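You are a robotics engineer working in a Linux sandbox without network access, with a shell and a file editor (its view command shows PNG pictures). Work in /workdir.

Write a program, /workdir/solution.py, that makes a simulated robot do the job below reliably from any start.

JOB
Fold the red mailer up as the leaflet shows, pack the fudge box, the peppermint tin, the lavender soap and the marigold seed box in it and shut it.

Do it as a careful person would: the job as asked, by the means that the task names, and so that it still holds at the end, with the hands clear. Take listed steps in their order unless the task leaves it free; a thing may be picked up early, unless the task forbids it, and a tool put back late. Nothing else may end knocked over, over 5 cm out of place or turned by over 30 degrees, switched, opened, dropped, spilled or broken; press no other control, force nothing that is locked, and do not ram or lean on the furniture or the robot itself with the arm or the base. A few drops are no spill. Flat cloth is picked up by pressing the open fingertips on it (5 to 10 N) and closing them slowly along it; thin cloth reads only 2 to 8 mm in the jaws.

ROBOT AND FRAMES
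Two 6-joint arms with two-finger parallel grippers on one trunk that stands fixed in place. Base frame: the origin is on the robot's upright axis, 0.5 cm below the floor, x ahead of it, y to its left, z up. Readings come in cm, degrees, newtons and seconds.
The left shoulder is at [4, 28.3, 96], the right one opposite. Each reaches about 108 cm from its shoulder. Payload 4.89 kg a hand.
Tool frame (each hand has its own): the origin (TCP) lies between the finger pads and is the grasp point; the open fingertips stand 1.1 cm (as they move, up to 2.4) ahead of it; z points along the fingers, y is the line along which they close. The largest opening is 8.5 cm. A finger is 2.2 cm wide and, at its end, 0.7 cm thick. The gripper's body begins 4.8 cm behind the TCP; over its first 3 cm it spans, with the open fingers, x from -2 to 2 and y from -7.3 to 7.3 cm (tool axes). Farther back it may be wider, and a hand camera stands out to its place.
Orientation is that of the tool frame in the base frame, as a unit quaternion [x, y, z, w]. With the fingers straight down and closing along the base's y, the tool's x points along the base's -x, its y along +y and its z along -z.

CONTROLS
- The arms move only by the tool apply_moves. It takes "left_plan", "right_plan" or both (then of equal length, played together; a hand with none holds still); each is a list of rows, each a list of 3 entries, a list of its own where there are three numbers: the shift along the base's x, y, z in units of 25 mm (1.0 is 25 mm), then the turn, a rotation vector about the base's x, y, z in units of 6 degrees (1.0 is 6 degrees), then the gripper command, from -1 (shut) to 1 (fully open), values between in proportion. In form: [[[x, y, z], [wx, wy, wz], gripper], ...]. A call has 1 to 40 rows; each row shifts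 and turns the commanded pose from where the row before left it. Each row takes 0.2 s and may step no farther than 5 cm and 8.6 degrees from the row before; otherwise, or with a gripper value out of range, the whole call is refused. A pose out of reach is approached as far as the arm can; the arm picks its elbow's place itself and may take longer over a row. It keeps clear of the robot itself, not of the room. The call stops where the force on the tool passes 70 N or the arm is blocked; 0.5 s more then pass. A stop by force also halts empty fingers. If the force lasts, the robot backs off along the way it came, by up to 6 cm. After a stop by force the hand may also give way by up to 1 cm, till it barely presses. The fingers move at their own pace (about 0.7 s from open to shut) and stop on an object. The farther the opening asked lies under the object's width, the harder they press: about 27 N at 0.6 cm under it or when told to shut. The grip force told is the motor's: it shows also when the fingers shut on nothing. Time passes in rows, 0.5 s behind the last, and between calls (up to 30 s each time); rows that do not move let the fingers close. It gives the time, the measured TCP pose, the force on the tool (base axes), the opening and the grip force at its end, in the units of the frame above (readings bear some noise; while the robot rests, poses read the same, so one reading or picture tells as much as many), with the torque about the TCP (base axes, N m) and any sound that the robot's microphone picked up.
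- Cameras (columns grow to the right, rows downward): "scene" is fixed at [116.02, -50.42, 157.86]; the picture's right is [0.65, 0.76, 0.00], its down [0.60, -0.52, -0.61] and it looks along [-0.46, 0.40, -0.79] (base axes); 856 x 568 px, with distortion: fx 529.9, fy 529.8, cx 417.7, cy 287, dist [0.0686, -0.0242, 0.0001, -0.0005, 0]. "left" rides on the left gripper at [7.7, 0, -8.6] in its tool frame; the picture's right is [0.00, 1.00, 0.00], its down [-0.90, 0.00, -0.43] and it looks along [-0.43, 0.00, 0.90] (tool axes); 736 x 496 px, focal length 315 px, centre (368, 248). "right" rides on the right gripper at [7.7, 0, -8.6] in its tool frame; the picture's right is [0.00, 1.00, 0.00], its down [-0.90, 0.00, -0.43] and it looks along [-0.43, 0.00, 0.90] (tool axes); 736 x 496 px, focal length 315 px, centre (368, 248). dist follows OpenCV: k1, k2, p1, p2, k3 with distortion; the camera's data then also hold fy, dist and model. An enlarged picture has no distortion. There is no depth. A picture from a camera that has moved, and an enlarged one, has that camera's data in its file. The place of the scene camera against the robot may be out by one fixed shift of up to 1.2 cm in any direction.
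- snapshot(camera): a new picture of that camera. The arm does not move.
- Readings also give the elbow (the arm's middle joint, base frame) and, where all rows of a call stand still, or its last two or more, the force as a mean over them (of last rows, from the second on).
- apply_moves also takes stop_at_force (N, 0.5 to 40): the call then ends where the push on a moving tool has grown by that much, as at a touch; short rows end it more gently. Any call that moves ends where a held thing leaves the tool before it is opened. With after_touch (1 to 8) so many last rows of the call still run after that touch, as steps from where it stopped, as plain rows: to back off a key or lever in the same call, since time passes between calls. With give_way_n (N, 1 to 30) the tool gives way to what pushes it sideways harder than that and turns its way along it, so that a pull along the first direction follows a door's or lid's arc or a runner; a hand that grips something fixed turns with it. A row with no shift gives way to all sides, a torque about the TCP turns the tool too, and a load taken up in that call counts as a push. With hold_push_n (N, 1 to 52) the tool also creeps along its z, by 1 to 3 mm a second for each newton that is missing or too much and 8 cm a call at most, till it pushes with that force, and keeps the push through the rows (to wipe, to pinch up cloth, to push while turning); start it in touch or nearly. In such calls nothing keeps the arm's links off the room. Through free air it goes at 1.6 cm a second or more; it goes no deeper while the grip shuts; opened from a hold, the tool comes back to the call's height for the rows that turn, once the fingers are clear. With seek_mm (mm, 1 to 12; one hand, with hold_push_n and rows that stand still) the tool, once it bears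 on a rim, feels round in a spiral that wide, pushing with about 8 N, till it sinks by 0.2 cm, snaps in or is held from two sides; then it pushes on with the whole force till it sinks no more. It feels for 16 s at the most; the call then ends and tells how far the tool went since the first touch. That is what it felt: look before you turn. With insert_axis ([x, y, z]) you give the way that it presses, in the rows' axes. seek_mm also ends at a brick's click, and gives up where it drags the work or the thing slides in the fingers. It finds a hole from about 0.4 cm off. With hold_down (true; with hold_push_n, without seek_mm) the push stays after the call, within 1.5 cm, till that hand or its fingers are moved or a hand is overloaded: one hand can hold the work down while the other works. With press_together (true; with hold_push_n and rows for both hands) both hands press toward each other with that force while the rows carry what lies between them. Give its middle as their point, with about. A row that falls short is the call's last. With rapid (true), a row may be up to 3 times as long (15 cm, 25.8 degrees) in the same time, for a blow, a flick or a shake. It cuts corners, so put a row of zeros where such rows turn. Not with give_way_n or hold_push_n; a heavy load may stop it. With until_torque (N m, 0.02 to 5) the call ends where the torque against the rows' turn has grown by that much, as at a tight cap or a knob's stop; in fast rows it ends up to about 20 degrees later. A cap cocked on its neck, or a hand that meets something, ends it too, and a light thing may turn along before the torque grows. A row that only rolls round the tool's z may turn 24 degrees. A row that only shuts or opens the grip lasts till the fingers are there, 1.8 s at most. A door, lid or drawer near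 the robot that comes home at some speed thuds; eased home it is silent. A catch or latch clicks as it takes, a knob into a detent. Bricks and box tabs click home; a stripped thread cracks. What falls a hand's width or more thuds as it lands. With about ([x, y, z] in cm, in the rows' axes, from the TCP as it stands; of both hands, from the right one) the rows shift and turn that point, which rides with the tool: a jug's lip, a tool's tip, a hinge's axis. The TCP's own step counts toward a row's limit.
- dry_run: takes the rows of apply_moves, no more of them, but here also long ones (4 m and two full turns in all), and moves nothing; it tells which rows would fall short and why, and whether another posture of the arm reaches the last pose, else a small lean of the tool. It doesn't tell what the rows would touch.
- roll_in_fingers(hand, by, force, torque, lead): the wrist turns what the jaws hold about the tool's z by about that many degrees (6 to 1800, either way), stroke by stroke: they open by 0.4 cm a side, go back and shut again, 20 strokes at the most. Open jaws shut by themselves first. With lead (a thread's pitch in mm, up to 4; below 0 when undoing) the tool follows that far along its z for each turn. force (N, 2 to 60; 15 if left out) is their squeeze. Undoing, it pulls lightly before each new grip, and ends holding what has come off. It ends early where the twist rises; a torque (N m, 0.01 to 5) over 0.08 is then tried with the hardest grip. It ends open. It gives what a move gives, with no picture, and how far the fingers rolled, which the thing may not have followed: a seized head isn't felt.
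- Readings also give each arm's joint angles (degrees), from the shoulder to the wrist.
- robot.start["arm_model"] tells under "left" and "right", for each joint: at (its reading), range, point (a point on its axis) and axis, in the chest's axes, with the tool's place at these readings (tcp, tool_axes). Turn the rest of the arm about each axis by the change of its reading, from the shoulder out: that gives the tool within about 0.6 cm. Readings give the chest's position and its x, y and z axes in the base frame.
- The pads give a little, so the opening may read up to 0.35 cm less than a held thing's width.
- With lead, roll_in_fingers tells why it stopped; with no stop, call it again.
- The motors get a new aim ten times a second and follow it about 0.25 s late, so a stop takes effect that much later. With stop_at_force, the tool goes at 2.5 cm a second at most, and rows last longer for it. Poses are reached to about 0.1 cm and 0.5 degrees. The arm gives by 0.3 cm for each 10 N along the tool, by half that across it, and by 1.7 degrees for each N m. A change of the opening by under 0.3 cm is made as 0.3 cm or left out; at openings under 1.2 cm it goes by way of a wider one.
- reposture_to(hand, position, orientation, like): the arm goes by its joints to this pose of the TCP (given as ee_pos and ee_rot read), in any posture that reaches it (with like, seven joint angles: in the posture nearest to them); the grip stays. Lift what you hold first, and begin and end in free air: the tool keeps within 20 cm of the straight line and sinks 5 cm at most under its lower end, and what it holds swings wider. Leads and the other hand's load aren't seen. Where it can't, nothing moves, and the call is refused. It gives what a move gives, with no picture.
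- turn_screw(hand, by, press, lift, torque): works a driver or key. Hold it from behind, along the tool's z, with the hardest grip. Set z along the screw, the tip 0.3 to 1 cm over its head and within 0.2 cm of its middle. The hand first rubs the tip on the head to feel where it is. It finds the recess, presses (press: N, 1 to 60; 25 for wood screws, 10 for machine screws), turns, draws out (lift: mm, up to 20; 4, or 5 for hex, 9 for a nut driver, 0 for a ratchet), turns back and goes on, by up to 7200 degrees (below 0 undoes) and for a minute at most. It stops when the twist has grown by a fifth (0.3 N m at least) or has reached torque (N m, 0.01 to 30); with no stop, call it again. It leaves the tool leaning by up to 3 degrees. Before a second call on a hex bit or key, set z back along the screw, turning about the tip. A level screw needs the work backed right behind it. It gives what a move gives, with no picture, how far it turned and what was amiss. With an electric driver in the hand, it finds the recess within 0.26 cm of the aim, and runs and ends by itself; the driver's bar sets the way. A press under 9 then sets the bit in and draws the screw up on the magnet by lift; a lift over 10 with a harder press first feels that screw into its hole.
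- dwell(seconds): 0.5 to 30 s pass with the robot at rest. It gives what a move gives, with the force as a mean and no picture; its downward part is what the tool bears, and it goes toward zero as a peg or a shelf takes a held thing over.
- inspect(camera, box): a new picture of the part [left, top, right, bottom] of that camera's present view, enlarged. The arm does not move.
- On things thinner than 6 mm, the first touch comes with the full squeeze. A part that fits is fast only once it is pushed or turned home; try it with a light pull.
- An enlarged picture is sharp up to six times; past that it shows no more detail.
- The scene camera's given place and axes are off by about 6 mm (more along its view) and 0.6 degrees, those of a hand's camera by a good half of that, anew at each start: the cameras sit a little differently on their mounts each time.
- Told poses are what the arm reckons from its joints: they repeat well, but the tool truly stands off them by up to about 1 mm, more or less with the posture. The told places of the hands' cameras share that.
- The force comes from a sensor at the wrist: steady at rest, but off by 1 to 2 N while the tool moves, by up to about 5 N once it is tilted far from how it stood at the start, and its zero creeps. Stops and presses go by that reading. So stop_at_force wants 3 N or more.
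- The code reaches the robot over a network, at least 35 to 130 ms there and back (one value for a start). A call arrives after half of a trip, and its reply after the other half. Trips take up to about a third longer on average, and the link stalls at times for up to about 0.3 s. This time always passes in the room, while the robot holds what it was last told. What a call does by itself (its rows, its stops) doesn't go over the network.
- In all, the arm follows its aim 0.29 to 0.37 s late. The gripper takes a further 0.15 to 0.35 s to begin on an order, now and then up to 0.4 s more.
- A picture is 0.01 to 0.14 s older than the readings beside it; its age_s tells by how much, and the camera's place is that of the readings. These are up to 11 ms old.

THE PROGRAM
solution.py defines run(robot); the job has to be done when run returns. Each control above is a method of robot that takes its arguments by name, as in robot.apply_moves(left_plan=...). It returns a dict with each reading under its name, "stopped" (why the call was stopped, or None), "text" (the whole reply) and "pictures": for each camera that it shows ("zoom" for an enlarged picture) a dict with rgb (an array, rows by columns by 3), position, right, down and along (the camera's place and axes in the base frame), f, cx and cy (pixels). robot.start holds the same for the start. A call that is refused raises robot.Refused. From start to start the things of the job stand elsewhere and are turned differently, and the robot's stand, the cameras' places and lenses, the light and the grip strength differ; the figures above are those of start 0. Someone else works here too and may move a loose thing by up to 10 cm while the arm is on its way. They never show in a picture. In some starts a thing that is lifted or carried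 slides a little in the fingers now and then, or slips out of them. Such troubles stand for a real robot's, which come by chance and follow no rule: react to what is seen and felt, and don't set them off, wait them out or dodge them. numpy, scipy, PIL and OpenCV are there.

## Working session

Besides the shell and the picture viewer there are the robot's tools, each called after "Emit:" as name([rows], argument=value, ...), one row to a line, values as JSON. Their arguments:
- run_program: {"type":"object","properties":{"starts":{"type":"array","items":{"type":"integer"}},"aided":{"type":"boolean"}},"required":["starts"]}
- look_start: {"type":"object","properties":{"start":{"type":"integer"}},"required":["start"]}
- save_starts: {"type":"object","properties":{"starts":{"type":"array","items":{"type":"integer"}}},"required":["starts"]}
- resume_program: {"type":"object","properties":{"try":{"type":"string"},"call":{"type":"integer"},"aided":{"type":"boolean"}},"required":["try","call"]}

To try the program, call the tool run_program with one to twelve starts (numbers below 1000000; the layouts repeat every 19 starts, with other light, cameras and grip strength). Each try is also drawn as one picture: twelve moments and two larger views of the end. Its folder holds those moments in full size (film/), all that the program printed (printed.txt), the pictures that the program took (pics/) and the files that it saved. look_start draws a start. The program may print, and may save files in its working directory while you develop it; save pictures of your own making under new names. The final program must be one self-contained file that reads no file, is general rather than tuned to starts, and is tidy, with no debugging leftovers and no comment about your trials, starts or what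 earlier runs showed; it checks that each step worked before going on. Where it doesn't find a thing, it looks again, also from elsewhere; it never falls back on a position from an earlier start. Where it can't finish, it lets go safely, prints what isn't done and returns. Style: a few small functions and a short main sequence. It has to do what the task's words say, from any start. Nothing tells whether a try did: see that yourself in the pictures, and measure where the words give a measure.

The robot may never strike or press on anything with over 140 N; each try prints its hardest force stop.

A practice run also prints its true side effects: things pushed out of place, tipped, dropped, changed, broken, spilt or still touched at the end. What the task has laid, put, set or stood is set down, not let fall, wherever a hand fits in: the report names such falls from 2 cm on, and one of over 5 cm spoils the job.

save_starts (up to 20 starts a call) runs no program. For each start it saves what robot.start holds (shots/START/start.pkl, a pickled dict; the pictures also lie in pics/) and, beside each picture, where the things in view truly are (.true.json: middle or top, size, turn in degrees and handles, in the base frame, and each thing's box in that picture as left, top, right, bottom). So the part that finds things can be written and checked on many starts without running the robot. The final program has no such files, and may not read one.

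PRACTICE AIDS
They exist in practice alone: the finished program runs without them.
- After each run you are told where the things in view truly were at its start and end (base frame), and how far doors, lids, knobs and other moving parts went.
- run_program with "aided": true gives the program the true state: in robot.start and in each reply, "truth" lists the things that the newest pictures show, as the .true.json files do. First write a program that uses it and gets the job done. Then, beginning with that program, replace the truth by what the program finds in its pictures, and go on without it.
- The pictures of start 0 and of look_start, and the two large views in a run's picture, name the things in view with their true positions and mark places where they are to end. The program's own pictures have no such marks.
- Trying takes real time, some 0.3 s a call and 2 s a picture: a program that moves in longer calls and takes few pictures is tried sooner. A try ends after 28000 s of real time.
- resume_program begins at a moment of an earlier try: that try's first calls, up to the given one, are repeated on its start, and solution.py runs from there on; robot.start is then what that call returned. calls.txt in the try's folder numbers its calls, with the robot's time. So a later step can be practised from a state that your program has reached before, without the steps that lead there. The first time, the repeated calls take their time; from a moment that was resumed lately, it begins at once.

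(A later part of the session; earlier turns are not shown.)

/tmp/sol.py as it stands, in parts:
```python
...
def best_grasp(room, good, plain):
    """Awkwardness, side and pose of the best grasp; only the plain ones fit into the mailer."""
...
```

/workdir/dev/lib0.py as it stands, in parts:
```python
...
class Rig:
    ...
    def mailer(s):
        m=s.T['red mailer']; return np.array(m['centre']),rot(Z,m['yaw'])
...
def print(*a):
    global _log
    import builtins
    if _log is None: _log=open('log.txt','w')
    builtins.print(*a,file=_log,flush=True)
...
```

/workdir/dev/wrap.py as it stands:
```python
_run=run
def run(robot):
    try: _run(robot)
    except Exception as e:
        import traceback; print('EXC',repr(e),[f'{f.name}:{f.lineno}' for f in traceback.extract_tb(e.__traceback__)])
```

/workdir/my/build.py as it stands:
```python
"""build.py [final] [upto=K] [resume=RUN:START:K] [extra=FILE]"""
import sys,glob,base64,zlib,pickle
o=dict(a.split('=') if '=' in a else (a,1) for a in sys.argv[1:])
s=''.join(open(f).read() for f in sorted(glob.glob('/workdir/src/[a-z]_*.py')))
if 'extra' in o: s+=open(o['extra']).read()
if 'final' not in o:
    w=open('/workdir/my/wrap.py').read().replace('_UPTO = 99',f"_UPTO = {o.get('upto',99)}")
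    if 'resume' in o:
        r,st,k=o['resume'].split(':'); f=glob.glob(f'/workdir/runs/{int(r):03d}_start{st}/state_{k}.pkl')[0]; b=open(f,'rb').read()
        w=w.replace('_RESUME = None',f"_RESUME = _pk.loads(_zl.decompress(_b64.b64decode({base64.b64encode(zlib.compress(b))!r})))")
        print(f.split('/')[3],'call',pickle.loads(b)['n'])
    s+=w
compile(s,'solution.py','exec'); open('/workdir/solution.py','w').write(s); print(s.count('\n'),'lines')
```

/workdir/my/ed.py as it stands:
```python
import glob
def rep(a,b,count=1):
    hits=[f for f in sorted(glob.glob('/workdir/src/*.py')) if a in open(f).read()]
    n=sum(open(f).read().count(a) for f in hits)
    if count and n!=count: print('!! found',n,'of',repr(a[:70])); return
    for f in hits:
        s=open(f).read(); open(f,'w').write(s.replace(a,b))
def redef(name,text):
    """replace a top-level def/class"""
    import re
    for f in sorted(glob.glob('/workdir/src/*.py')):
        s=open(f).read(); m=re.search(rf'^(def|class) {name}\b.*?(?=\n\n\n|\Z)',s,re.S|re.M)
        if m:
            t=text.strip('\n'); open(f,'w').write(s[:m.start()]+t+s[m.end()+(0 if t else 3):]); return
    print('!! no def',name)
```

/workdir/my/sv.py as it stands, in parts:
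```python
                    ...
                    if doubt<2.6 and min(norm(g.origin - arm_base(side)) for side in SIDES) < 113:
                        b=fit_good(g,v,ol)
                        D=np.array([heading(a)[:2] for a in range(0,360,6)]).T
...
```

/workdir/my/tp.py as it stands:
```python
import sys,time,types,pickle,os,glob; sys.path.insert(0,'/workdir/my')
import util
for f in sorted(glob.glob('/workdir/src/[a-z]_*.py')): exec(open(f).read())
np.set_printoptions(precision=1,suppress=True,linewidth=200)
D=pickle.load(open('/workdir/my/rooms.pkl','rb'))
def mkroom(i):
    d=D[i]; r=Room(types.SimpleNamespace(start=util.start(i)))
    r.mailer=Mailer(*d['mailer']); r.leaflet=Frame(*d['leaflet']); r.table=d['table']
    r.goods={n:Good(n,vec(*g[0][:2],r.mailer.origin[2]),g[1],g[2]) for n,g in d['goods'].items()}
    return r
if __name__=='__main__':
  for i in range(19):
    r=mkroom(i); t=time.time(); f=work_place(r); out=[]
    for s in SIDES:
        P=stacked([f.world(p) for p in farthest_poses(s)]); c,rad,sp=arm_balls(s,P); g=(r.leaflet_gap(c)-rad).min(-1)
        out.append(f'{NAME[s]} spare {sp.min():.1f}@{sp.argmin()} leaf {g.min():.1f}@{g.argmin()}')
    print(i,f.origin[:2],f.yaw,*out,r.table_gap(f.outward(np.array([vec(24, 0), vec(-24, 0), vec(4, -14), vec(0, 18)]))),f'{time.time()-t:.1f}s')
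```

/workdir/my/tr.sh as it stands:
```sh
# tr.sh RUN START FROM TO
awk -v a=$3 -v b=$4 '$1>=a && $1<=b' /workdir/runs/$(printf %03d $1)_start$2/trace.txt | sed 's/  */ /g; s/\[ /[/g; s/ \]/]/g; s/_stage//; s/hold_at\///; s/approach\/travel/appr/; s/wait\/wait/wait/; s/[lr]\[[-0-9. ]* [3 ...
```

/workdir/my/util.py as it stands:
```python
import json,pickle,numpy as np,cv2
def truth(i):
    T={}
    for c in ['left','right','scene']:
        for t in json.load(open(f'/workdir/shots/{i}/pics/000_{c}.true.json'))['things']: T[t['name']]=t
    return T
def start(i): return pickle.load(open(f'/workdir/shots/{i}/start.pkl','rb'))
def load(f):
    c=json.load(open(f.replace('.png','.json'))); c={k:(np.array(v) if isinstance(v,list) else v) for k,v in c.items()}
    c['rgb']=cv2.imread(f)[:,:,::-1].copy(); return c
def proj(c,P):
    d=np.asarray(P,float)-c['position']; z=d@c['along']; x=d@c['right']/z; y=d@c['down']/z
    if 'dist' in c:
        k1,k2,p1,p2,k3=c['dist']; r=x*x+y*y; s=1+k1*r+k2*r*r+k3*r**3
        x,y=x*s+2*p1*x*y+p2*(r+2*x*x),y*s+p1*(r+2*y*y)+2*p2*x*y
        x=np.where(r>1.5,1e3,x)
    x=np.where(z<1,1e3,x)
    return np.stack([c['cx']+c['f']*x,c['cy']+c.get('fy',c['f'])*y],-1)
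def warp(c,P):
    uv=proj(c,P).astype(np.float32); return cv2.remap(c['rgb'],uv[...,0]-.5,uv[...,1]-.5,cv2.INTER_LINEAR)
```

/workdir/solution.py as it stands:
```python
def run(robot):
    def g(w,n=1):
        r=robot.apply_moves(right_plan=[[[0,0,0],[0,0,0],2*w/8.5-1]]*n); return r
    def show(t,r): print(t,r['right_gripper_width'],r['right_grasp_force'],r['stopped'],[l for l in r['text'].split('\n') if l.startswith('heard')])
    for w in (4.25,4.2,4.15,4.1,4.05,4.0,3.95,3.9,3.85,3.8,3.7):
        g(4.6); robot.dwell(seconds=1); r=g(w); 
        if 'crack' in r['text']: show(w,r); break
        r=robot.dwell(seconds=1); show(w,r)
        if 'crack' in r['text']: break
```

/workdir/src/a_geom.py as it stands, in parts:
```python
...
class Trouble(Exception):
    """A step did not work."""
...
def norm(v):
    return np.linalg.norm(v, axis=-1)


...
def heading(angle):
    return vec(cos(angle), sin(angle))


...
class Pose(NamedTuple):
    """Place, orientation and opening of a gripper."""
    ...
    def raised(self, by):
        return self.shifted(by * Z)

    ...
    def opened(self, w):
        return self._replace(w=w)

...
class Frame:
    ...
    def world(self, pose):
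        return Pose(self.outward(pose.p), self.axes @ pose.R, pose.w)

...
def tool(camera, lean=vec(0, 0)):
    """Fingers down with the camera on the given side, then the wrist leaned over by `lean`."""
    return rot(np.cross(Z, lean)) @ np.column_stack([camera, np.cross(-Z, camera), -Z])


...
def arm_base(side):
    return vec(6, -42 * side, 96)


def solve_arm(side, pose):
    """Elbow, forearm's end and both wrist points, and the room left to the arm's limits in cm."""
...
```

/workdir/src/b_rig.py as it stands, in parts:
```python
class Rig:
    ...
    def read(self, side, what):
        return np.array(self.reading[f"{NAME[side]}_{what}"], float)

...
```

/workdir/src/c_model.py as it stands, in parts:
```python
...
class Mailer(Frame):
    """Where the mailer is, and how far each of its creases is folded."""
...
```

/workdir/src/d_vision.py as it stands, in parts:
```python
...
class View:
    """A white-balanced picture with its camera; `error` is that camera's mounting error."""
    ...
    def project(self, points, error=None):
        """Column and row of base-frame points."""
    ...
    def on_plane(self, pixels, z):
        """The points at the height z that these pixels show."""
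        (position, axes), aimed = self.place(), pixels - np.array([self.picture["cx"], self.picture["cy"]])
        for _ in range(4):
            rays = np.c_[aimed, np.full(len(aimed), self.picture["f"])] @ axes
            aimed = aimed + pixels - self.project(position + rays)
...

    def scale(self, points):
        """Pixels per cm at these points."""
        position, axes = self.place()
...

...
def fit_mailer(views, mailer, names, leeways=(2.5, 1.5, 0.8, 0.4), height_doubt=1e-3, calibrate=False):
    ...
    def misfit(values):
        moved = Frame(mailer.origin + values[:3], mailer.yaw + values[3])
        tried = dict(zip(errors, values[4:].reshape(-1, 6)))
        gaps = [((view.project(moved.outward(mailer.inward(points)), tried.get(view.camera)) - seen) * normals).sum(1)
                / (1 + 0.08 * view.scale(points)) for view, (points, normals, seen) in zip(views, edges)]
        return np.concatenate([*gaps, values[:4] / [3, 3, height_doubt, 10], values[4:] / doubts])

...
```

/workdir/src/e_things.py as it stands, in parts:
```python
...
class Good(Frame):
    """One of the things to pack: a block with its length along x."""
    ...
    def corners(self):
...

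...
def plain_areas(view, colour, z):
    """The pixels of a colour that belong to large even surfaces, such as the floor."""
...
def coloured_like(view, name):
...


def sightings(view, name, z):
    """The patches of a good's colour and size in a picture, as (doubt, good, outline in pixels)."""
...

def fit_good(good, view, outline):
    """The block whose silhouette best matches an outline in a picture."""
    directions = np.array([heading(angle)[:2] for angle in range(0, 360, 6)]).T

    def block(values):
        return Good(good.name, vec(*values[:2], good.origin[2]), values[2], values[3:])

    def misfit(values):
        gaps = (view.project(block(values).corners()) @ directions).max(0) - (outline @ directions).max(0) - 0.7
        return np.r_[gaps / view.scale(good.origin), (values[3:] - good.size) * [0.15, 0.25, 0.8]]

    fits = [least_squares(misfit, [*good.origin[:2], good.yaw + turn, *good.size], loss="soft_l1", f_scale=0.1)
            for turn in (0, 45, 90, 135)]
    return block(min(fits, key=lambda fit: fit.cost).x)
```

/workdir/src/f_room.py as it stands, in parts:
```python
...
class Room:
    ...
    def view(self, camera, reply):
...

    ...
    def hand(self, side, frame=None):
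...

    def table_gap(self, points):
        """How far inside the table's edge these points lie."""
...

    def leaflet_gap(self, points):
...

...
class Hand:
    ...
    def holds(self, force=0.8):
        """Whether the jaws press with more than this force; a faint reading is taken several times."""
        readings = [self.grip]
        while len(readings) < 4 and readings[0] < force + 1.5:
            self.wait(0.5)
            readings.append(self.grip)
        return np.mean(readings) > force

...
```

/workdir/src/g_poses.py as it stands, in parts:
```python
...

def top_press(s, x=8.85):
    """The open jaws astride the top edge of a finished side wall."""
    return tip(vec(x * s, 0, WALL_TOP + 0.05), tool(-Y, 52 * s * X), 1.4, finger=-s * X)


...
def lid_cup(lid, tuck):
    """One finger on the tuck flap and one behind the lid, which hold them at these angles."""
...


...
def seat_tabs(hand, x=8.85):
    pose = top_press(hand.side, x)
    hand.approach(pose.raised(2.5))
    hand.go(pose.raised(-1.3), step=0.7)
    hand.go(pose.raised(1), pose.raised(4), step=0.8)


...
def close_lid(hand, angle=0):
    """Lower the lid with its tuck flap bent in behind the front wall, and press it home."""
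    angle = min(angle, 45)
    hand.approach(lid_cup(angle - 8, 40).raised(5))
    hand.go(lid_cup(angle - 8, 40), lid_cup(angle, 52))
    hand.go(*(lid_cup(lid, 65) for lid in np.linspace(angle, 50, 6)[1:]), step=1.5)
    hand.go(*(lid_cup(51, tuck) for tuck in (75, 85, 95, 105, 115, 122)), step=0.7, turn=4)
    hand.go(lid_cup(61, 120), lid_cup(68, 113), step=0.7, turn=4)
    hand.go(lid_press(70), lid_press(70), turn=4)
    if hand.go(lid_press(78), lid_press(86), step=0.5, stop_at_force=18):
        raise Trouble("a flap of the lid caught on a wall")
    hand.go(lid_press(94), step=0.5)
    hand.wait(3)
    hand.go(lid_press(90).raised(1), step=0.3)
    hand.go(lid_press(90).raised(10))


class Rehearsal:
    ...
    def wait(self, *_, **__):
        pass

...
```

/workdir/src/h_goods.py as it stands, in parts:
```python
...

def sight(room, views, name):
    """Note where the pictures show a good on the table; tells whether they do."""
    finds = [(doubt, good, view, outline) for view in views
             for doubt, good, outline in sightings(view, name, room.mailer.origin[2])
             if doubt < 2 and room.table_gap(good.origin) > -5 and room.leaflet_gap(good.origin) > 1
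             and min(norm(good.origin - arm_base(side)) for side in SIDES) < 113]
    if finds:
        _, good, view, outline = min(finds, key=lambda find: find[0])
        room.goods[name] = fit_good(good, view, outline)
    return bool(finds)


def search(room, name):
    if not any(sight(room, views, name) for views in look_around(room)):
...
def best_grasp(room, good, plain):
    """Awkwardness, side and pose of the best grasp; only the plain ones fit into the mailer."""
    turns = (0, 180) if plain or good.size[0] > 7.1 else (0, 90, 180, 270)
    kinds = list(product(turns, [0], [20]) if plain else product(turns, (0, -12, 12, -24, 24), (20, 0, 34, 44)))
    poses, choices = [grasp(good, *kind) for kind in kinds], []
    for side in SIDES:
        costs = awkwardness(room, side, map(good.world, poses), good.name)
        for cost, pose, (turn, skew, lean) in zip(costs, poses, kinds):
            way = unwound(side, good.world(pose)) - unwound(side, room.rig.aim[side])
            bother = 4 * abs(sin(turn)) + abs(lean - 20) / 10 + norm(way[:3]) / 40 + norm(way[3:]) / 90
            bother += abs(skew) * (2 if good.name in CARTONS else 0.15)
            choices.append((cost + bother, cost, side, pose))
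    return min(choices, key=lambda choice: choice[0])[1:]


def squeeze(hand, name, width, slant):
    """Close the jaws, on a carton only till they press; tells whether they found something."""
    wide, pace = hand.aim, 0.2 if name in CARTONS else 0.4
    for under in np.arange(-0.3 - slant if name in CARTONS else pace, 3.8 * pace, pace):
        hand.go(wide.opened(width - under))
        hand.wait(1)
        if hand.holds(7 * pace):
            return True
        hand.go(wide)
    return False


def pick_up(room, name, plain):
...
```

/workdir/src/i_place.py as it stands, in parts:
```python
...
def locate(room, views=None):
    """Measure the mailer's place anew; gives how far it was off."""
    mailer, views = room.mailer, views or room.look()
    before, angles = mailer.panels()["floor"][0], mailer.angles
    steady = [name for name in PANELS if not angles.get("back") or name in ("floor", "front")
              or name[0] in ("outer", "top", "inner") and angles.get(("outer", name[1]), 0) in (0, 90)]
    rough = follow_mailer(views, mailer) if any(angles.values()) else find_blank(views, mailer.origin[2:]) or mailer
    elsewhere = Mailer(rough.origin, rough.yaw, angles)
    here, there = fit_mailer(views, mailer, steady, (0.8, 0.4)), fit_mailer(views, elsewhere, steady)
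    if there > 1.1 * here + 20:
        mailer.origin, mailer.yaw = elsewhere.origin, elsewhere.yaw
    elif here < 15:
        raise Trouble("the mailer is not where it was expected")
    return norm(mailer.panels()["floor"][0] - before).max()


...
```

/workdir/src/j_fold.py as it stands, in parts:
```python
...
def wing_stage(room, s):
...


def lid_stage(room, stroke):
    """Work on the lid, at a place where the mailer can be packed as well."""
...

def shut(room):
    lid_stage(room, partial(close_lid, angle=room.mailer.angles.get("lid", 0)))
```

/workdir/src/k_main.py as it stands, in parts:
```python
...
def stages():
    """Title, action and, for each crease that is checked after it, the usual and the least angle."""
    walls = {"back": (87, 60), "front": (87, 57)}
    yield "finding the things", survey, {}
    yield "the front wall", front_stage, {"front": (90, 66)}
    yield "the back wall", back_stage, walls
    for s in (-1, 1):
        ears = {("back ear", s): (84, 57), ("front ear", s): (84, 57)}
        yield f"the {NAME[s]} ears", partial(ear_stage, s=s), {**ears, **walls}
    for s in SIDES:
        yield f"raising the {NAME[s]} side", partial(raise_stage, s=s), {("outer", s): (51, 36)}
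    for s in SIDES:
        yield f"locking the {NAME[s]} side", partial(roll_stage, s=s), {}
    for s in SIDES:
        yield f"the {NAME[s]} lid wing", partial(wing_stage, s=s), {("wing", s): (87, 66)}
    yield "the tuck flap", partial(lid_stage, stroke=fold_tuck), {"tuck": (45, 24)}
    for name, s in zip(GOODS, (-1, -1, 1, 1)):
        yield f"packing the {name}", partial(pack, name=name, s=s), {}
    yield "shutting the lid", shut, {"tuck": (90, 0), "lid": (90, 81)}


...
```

```bash
cd /workdir && cat > /tmp/e.py <<'E'
import sys; sys.path.insert(0,'/workdir/my')
from ed import *
rep("values[:4] / [3, 3, height_doubt, 10]","values[:4] / [leeway / 3, leeway / 3, height_doubt, 10]")
rep('''    steady = [name for name in PANELS if not angles.get("back") or name in ("floor", "front")
              or name[0] in ("outer", "top", "inner") and angles.get(("outer", name[1]), 0) in (0, 90)]''',
'''    steady = [name for name in PANELS if not angles.get("back") or name in ("floor", "front") or name[0] == "outer"
              or name[0] in ("top", "inner") and angles.get(("outer", name[1]), 0) in (0, 90)]''')
rep('{("outer", s): (51, 36)}','{("outer", s): (48, 36)}')
redef('squeeze','''
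def squeeze(hand, name, width, slant):
    """Close the jaws, on a carton only till they press; tells whether they found something."""
    wide = hand.aim
    for under in np.arange(-0.45 - slant, 0.7, 0.08) if name in CARTONS else (0.4, 0.8, 1.2):
        hand.go(wide.opened(width - under))
        hand.wait(1)
        if hand.holds(2):
            return True
        hand.go(wide)
    return False
''')
rep("readings[0] < force + 1.5:","abs(readings[0] - force) < 1.5:")
rep('''def top_press(s, x=8.85):''','''def top_press(s, x=8.85, y=-1.8):''')
rep("tip(vec(x * s, 0, WALL_TOP + 0.05)","tip(vec(x * s, y, WALL_TOP + 0.05)")
rep("pose = top_press(hand.side, x)","pose = top_press(hand.side, x, 0)")
rep('''    hand.go(*(lid_cup(lid, 65) for lid in np.linspace(angle, 50, 6)[1:]), step=1.5)
''','''    if hand.go(*(lid_cup(lid, 65) for lid in np.linspace(angle, 50, 6)[1:]), step=0.5, stop_at_force=8):
        raise Trouble("a wing of the lid caught on a wall")
''')
rep("a flap of the lid caught on a wall","the tuck flap caught on the front wall")
redef('shut','''
def shut(room):
    angles = room.mailer.angles
    if angles.get("lid", 90) < 15:  # An earlier try did not get the wings in.
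        for s in SIDES:
            wing_stage(room, s)
    lid_stage(room, partial(close_lid, angle=angles.get("lid", 0)))
''')
redef('fit_good','''
def fit_good(good, view, outline):
    """The block whose silhouette best matches an outline in a picture, and how unlike a good that makes it."""
    directions = np.array([heading(angle)[:2] for angle in range(0, 360, 6)]).T

    def block(values):
        return Good(good.name, vec(*values[:2], good.origin[2]), values[2], values[3:])

    def misfit(values):
        gaps = (view.project(block(values).corners()) @ directions).max(0) - (outline @ directions).max(0) - 0.7
        return np.r_[gaps / view.scale(good.origin), (values[3:] - good.size) * [0.15, 0.25, 0.8]]

    fit = min((least_squares(misfit, [*good.origin[:2], good.yaw + turn, *good.size], loss="soft_l1", f_scale=0.1)
               for turn in (0, 45, 90, 135)), key=lambda fit: fit.cost)
    return block(fit.x), norm([*(fit.x[3:] - [6.3, 3.9, 1.9]) / [0.9, 0.7, 0.8], fit.fun[:-3].std() / 0.2])
''')
E
python3 /tmp/e.py; cat > /tmp/a.py <<'E'
__name__='x'
exec(open('/workdir/my/tp.py').read())
s=pickle.load(open('runs/056_start20/state_15.pkl','rb')); r=mkroom(1); r.mailer=Mailer(**s['mailer']); r.goods={}; r.rig.aim={k:Pose(*p) for k,p in s['aim'].items()}
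print(s['goods'])
g=Good('marigold seed box',vec(103.9,-3.7,r.mailer.origin[2]),257,(6.1,3.9,1.8))
c,side,p=best_grasp(r,g,False); print(c,side,g.world(p).p,g.world(p).R[:,2],[solve_arm(side,g.world(p).raised(h))[1] for h in (0,4)])
G=pickle.load(open('/workdir/my/gset.pkl','rb')); F=[]
for g in G:
    if g['name'][0]!='p': continue
    v=View(g['cam'],util.load(g['f']),g['err'],{1:Pose(vec(0,-80,150),tool(X),8)})
    d,good,ol=min(sightings(v,g['name'],g['z']),key=lambda s:s[0]); b,o=fit_good(good,v,ol)
    if np.hypot(d,o)>1.9: print(g['f'][14:],round(d,1),round(o,1),b.size,g['size']); F.append(g['f'])
E
python3 /tmp/a.py; sh my/tr.sh 56 20 584 592 | cut -c1-120
```

```text
{'marigold seed box': {'origin': array([102.4,  -3.7,  73.7]), 'yaw': np.float64(251.83017428681063), 'name': 'marigold seed box', 'size': array([5.7, 3.4, 1.9])}}
25.37040918513422 1 [102.2  -3.6  76.3] [ 0.7 -0.  -0.7] [np.float64(1.2197418215026659), np.float64(1.5704202746014175)]
036_start9/pics/036_right.png 1.4 1.3 [6.4 3.9 1.2] [6.7, 4.3, 1.9]
038_start9/pics/041_right.png 1.4 1.3 [6.4 3.9 1.2] [6.7, 4.3, 1.9]
039_start1/pics/537_right.png 1.5 1.9 [4.8 3.6 1.9] [5.8, 3.7, 1.8]
040_start9/pics/025_right.png 1.4 1.3 [6.4 3.9 1.2] [6.7, 4.3, 1.9]
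043_start11/pics/567_right.png 1.7 2.4 [5.4 3.5 1. ] [5.8, 3.7, 1.8]
043_start9/pics/043_right.png 1.3 1.4 [6.4 3.9 1.1] [6.7, 4.3, 1.9]
054_start13/pics/025_right.png 1.3 1.5 [5.  3.5 1.8] [5.9, 3.8, 1.7]
054_start16/pics/539_right.png 1.1 1.9 [5.6 3.5 1.1] [5.8, 3.8, 1.8]
054_start7/pics/605_right.png 1.5 1.4 [5.1 3.6 1.9] [5.8, 3.7, 1.7]
056_start12/pics/597_right.png 1.4 1.3 [5.2 3.6 1.9] [5.8, 3.8, 1.8]
056_start20/pics/565_right.png 1.9 2.5 [4.4 3.4 1.9] [5.8, 3.7, 1.8]
056_start28/pics/623_right.png 0.8 2.5 [4.3 3.8 1.9] [6.7, 4.3, 1.9]
056_start28/pics/649_right.png 1.0 2.7 [4.1 3.8 2.1] [6.7, 4.3, 1.9]
056_start28/pics/680_right.png 0.8 3.5 [3.4 4.5 2.1] [6.7, 4.3, 1.9]
584 travel/wait e[0 -2 0] 0 
585 pick_up/travel r[22.6 34.7 11.4] F[-1 -3 1] w8.52 e[0 -2 0] 0 
586 travel/wait r[22.6 34.7 11.4] F[-1 -3 1] w8.52 e[0 -2 0] 0 
588 pick_up/travel r[24.4 37.8 6.6] F[-1 -4 1] w8.52 e[0 -2 0] 0 
589 travel/wait r[24.4 37.8 6.6] F[-1 -4 1] w8.52 e[0 -2 0] 0 
590 move_aside/pick_up r[24.4 37.8 2.6] F[-1 -4 1] w8.52 e[0 -2 0] 0 
591 pick_up/squeeze r[24.4 37.8 2.6] F[-1 -4 1] w6.6 e[0 -2 0] 0 
592 squeeze/wait r[24.4 37.8 2.6] F[-1 -4 1] w6.6 e[0 -2 0] 0 
```

```bash
cd /workdir && cat > /tmp/a.py <<'E'
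__name__='x'
exec(open('/workdir/my/tp.py').read())
G=pickle.load(open('/workdir/my/gset.pkl','rb')); T=[]
for g in G:
    if any(k in g['f'] for k in ('043_start11/pics/567','056_start20/pics/565','039_start1/pics/537','054_start16/pics/539','056_start28/pics/623','043_start9/pics/043')):
        p=util.load(g['f']); v=View(g['cam'],p,g['err'],{1:Pose(vec(0,-80,150),tool(X),8)})
        d,good,ol=min(sightings(v,g['name'],g['z']),key=lambda s:s[0]); c=ol.mean(0).astype(int)
        sl=np.s_[c[1]-70:c[1]+70,c[0]-60:c[0]+60]; im=cv2.resize(p['rgb'][sl],None,fx=2,fy=2)
        m=cv2.resize(np.uint8(np.clip(v.saturation[sl]*700,0,255)),None,fx=2,fy=2); m=np.dstack([m]*3)
        cv2.polylines(m,[np.int32((ol-c+[60,70])*2)],True,(255,0,0)); T.append(np.vstack([im,m]))
        print(v.hue[c[1]+10,c[0]-30:c[0]+30:6],v.saturation[c[1]+10,c[0]-30:c[0]+30:6]*100,v.value[c[1]+10,c[0]])
cv2.imwrite('/tmp/m.png',np.hstack(T)[...,::-1])
E
python3 /tmp/a.py
```

```text
[144.1 151.1 154.6 153.  149.8 149.  150.5 148.2 147.7 141.7] [52.8 32.9 18.3 17.3 33.5 41.2 16.7 20.7 53.8 26.1] 0.77299684
[158.3 158.5 162.  171.2 165.5 163.5 171.7 173.7 168.1 168.6] [29.8 28.6 13.7  9.1 12.4 15.6 11.   9.2 12.9  9.1] 0.8378423
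[170.3 161.  176.6 174.8 166.4 166.7 178.  186.5 199.9 216. ] [20.4 37.2 13.7 14.3 22.5 20.2 13.4 12.2 11.5 11. ] 0.9155056
[163.3 195.6 187.2 163.  160.  158.1 156.6 158.6 157.3 157.6] [31.2 10.4 11.1 16.8 22.3 27.7 31.9 33.7 48.2 63.9] 0.83556026
[184.1 178.1 174.  174.4 183.3 173.5 173.3 175.3 172.7 172.5] [ 5.8 25.  28.5 24.6 15.5 31.6 34.1 28.4 27.  42.7] 0.79605407
[164.4 163.9 164.5 162.7 160.1 160.6 162.  162.6 162.5 162.8] [73.4 70.2 71.9 69.3 67.8 65.8 76.  63.7 62.8 63.7] 0.135747
```

View /tmp/m.png

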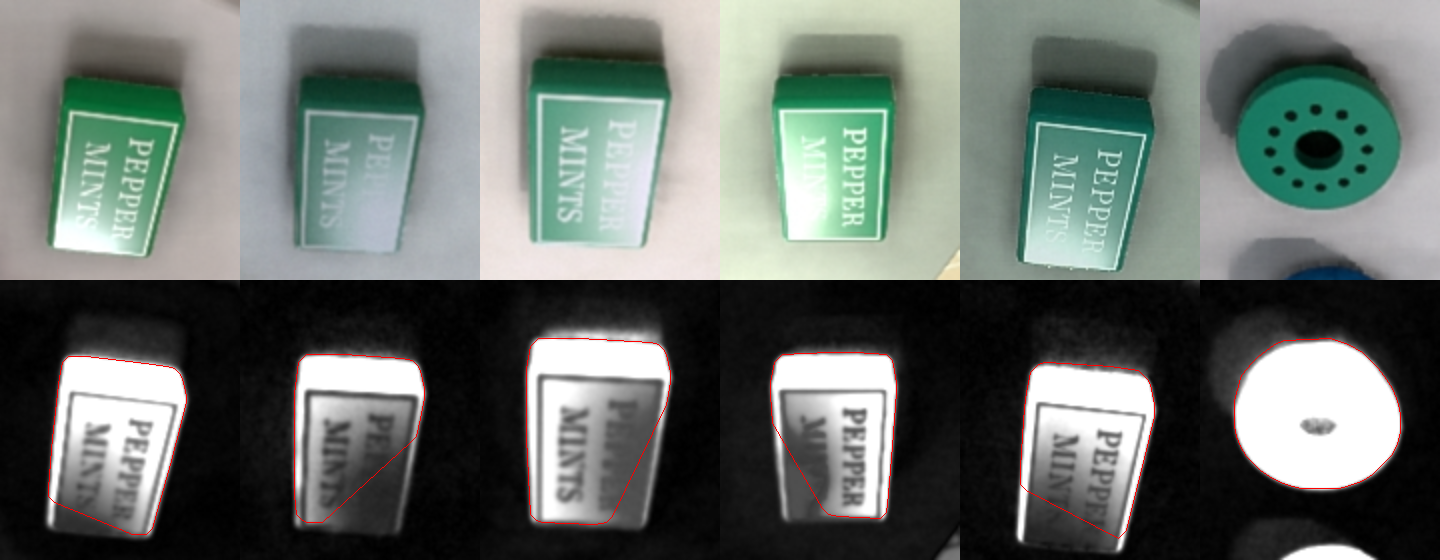

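```bash
cd /workdir && cat > /tmp/e.py <<'E'
import sys; sys.path.insert(0,'/workdir/my')
from ed import *
redef('sightings','''
def patches(view, name, z):
    """The solid patches of a good's colour, and for the tin also the thin rim that is left where its lid glares."""
    colour = coloured_like(view, name)
    colour = ndimage.binary_closing(colour & ~plain_areas(view, colour, z), iterations=3)
    for mask in [ndimage.binary_opening(colour, iterations=3)] + [colour] * (name == "peppermint tin"):
        parts, _ = ndimage.label(mask, np.ones((3, 3)))
        yield from (parts == label for label in np.flatnonzero(np.bincount(parts.ravel()) > 60)[1:])


def sightings(view, name, z):
    """The patches of a good's colour and size in a picture, as (doubt, good, outline in pixels)."""
    hue, brightness = GOODS[name][2:]
    for patch in patches(view, name, z):
        outline = cv2.convexHull(np.int32(np.argwhere(patch)[:, ::-1]))[:, 0]
        middle, sides, turn = cv2.minAreaRect(np.float32(view.on_plane(outline, z + 1)[:, :2]))
        length, width = max(sides), min(sides)
        if 4.5 < length < 12 and 3 < width < 9:
            around = ndimage.binary_dilation(patch, iterations=10) & ~ndimage.binary_dilation(patch, iterations=4)
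            shade = np.median(view.value[patch]) / np.percentile(view.value[around], 85)
            hollow = max(0, 1 - ndimage.binary_fill_holes(patch).sum() / cv2.contourArea(outline))
            doubt = norm([(length - 7.2) / 2, (width - 5) / 2, hollow * (8 if name in CARTONS else 2),
                          (np.median(view.hue[patch]) - hue) / 10, (shade - brightness) / 0.25])
            yield doubt, Good(name, vec(*middle, z), turn + 90 * (sides[0] < sides[1])), outline
''')
redef('sight','''
def sight(room, views, name):
    """Note where the pictures show a good on the table; tells whether they do."""
    least_doubt, found = 2.3, False
    for view in views:
        for doubt, rough, outline in sightings(view, name, room.mailer.origin[2]):
            if (doubt < least_doubt and room.table_gap(rough.origin) > -5 and room.leaflet_gap(rough.origin) > 1
                    and min(norm(rough.origin - arm_base(side)) for side in SIDES) < 116):
                good, oddness = fit_good(rough, view, outline)
                if np.hypot(doubt, oddness) < least_doubt:
                    least_doubt, room.goods[name], found = np.hypot(doubt, oddness), good, True
    return found
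''')
rep("(20, 0, 34, 44)","(20, 0, 34, 44, 54)")
E
python3 /tmp/e.py; sed -i 's/b=fit_good(g,v,ol)/b,_=fit_good(g,v,ol)/' my/sv.py; python3 my/sv.py; python3 - <<'E'
s=open('/tmp/s1.py').read()
s=s[:s.index('for g in G:')]+'''for g in G:
    v=View(g['cam'],util.load(g['f']),g['err'],{1:Pose(vec(0,-80,150),tool(X),8)})
    C=[(np.hypot(d,o),b) for d,good,ol in sightings(v,g['name'],g['z']) if d<2.3 for b,o in [fit_good(good,v,ol)]]; d,b=min(C,key=lambda c:c[0])
    R.setdefault(g['name'],[]).append((d,*(b.size-g['size'])))
for n,r in R.items(): r=np.array(r); print(n,np.sort(r[:,0])[-8:],np.sort(r[:,1])[[0,1,2,3,4,5,-2,-1]],np.sort(r[:,2])[[0,1,2,3,-2,-1]])
'''
open('/tmp/s1.py','w').write(s.replace('f<3','f<2.5').replace('t>1.9','t>1.7'))
E
python3 /tmp/s1.py
```

```text
0 fudge 1.29 2.04 6 | 0 marig 1.01 2.39 6 | 1 marig 1.13 2.42 6 | 2 marig 1.0 2.0 6 | 3 marig 1.54 1.83 6 | 4 fudge 1.35 2.16 6 | 7 peppe 1.76 9 6 | 9 fudge 1.38 2.24 6 | 12 marig 0.9 2.35 6 | 19 marig 0.74 2.48 6 | 20 peppe 1.77 9 6 | 21 peppe 1.3 2.21 3 | 28 marig 1.1 2.17 6 | 32 fudge 9 2.7 3 | 34 fudge 0.96 2.37 6 | 38 fudge 9 4.22 3 | 47 fudge 1.22 2.16 3 | 51 fudge 2.41 5.06 2 | 
[0.99 1.29 1.49 1.64]
peppermint tin [1.87 1.96 1.98 2.01 2.08 2.59 2.67 2.77] [-2.38 -1.85 -1.54 -0.89 -0.88 -0.88 -0.25 -0.22] [-1.46 -0.52 -0.39 -0.32 -0.02 -0.01]
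fudge box [1.54 1.55 1.56 1.59 1.64 1.8  1.91 2.16] [-0.63 -0.62 -0.53 -0.52 -0.5  -0.49  0.07  0.38] [-0.75 -0.68 -0.35 -0.31  0.04  0.06]
lavender soap [1.44 1.45 1.47 1.5  1.53 1.54 1.58 1.67] [-0.82 -0.69 -0.67 -0.67 -0.64 -0.64  0.01  0.09] [-0.52 -0.44 -0.44 -0.41 -0.04 -0.02]
marigold seed box [1.42 1.44 1.55 1.57 1.63 1.64 1.65 1.78] [-0.97 -0.57 -0.5  -0.47 -0.47 -0.46  0.02  0.05] [-0.43 -0.37 -0.36 -0.33  0.07  0.08]
```

```bash
cd /workdir && cat > /tmp/e.py <<'E'
import sys; sys.path.insert(0,'/workdir/my')
from ed import *
redef('sight','''
def may_lie_at(room, name, spot):
    """Whether a spot is on the table, within reach and not taken by another good."""
    return (room.table_gap(spot) > -5 and room.leaflet_gap(spot) > 1
            and min(norm(spot - arm_base(side)) for side in SIDES) < 116
            and all(norm(spot - other.origin) > 3 for other in room.goods.values() if other.name != name))


def sight(room, views, name):
    """Note where the pictures show a good; tells whether they do.  One that is where it was is believed sooner."""
    before, finds = room.goods.get(name), []
    for view in views:
        for doubt, rough, outline in sightings(view, name, room.mailer.origin[2]):
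            if doubt < 2.3 and may_lie_at(room, name, rough.origin):
                good, oddness = fit_good(rough, view, outline)
                expected = before is not None and norm(good.origin - before.origin) < 2.5
                finds.append((np.hypot(doubt, oddness) - 0.5 * expected, good))
    doubt, good = min(finds, key=lambda find: find[0], default=(np.inf, None))
    if doubt < 2.15:
        room.goods[name] = good
    return doubt < 2.15
''')
E
python3 /tmp/e.py; python3 my/build.py
```

```text
1913 lines
```

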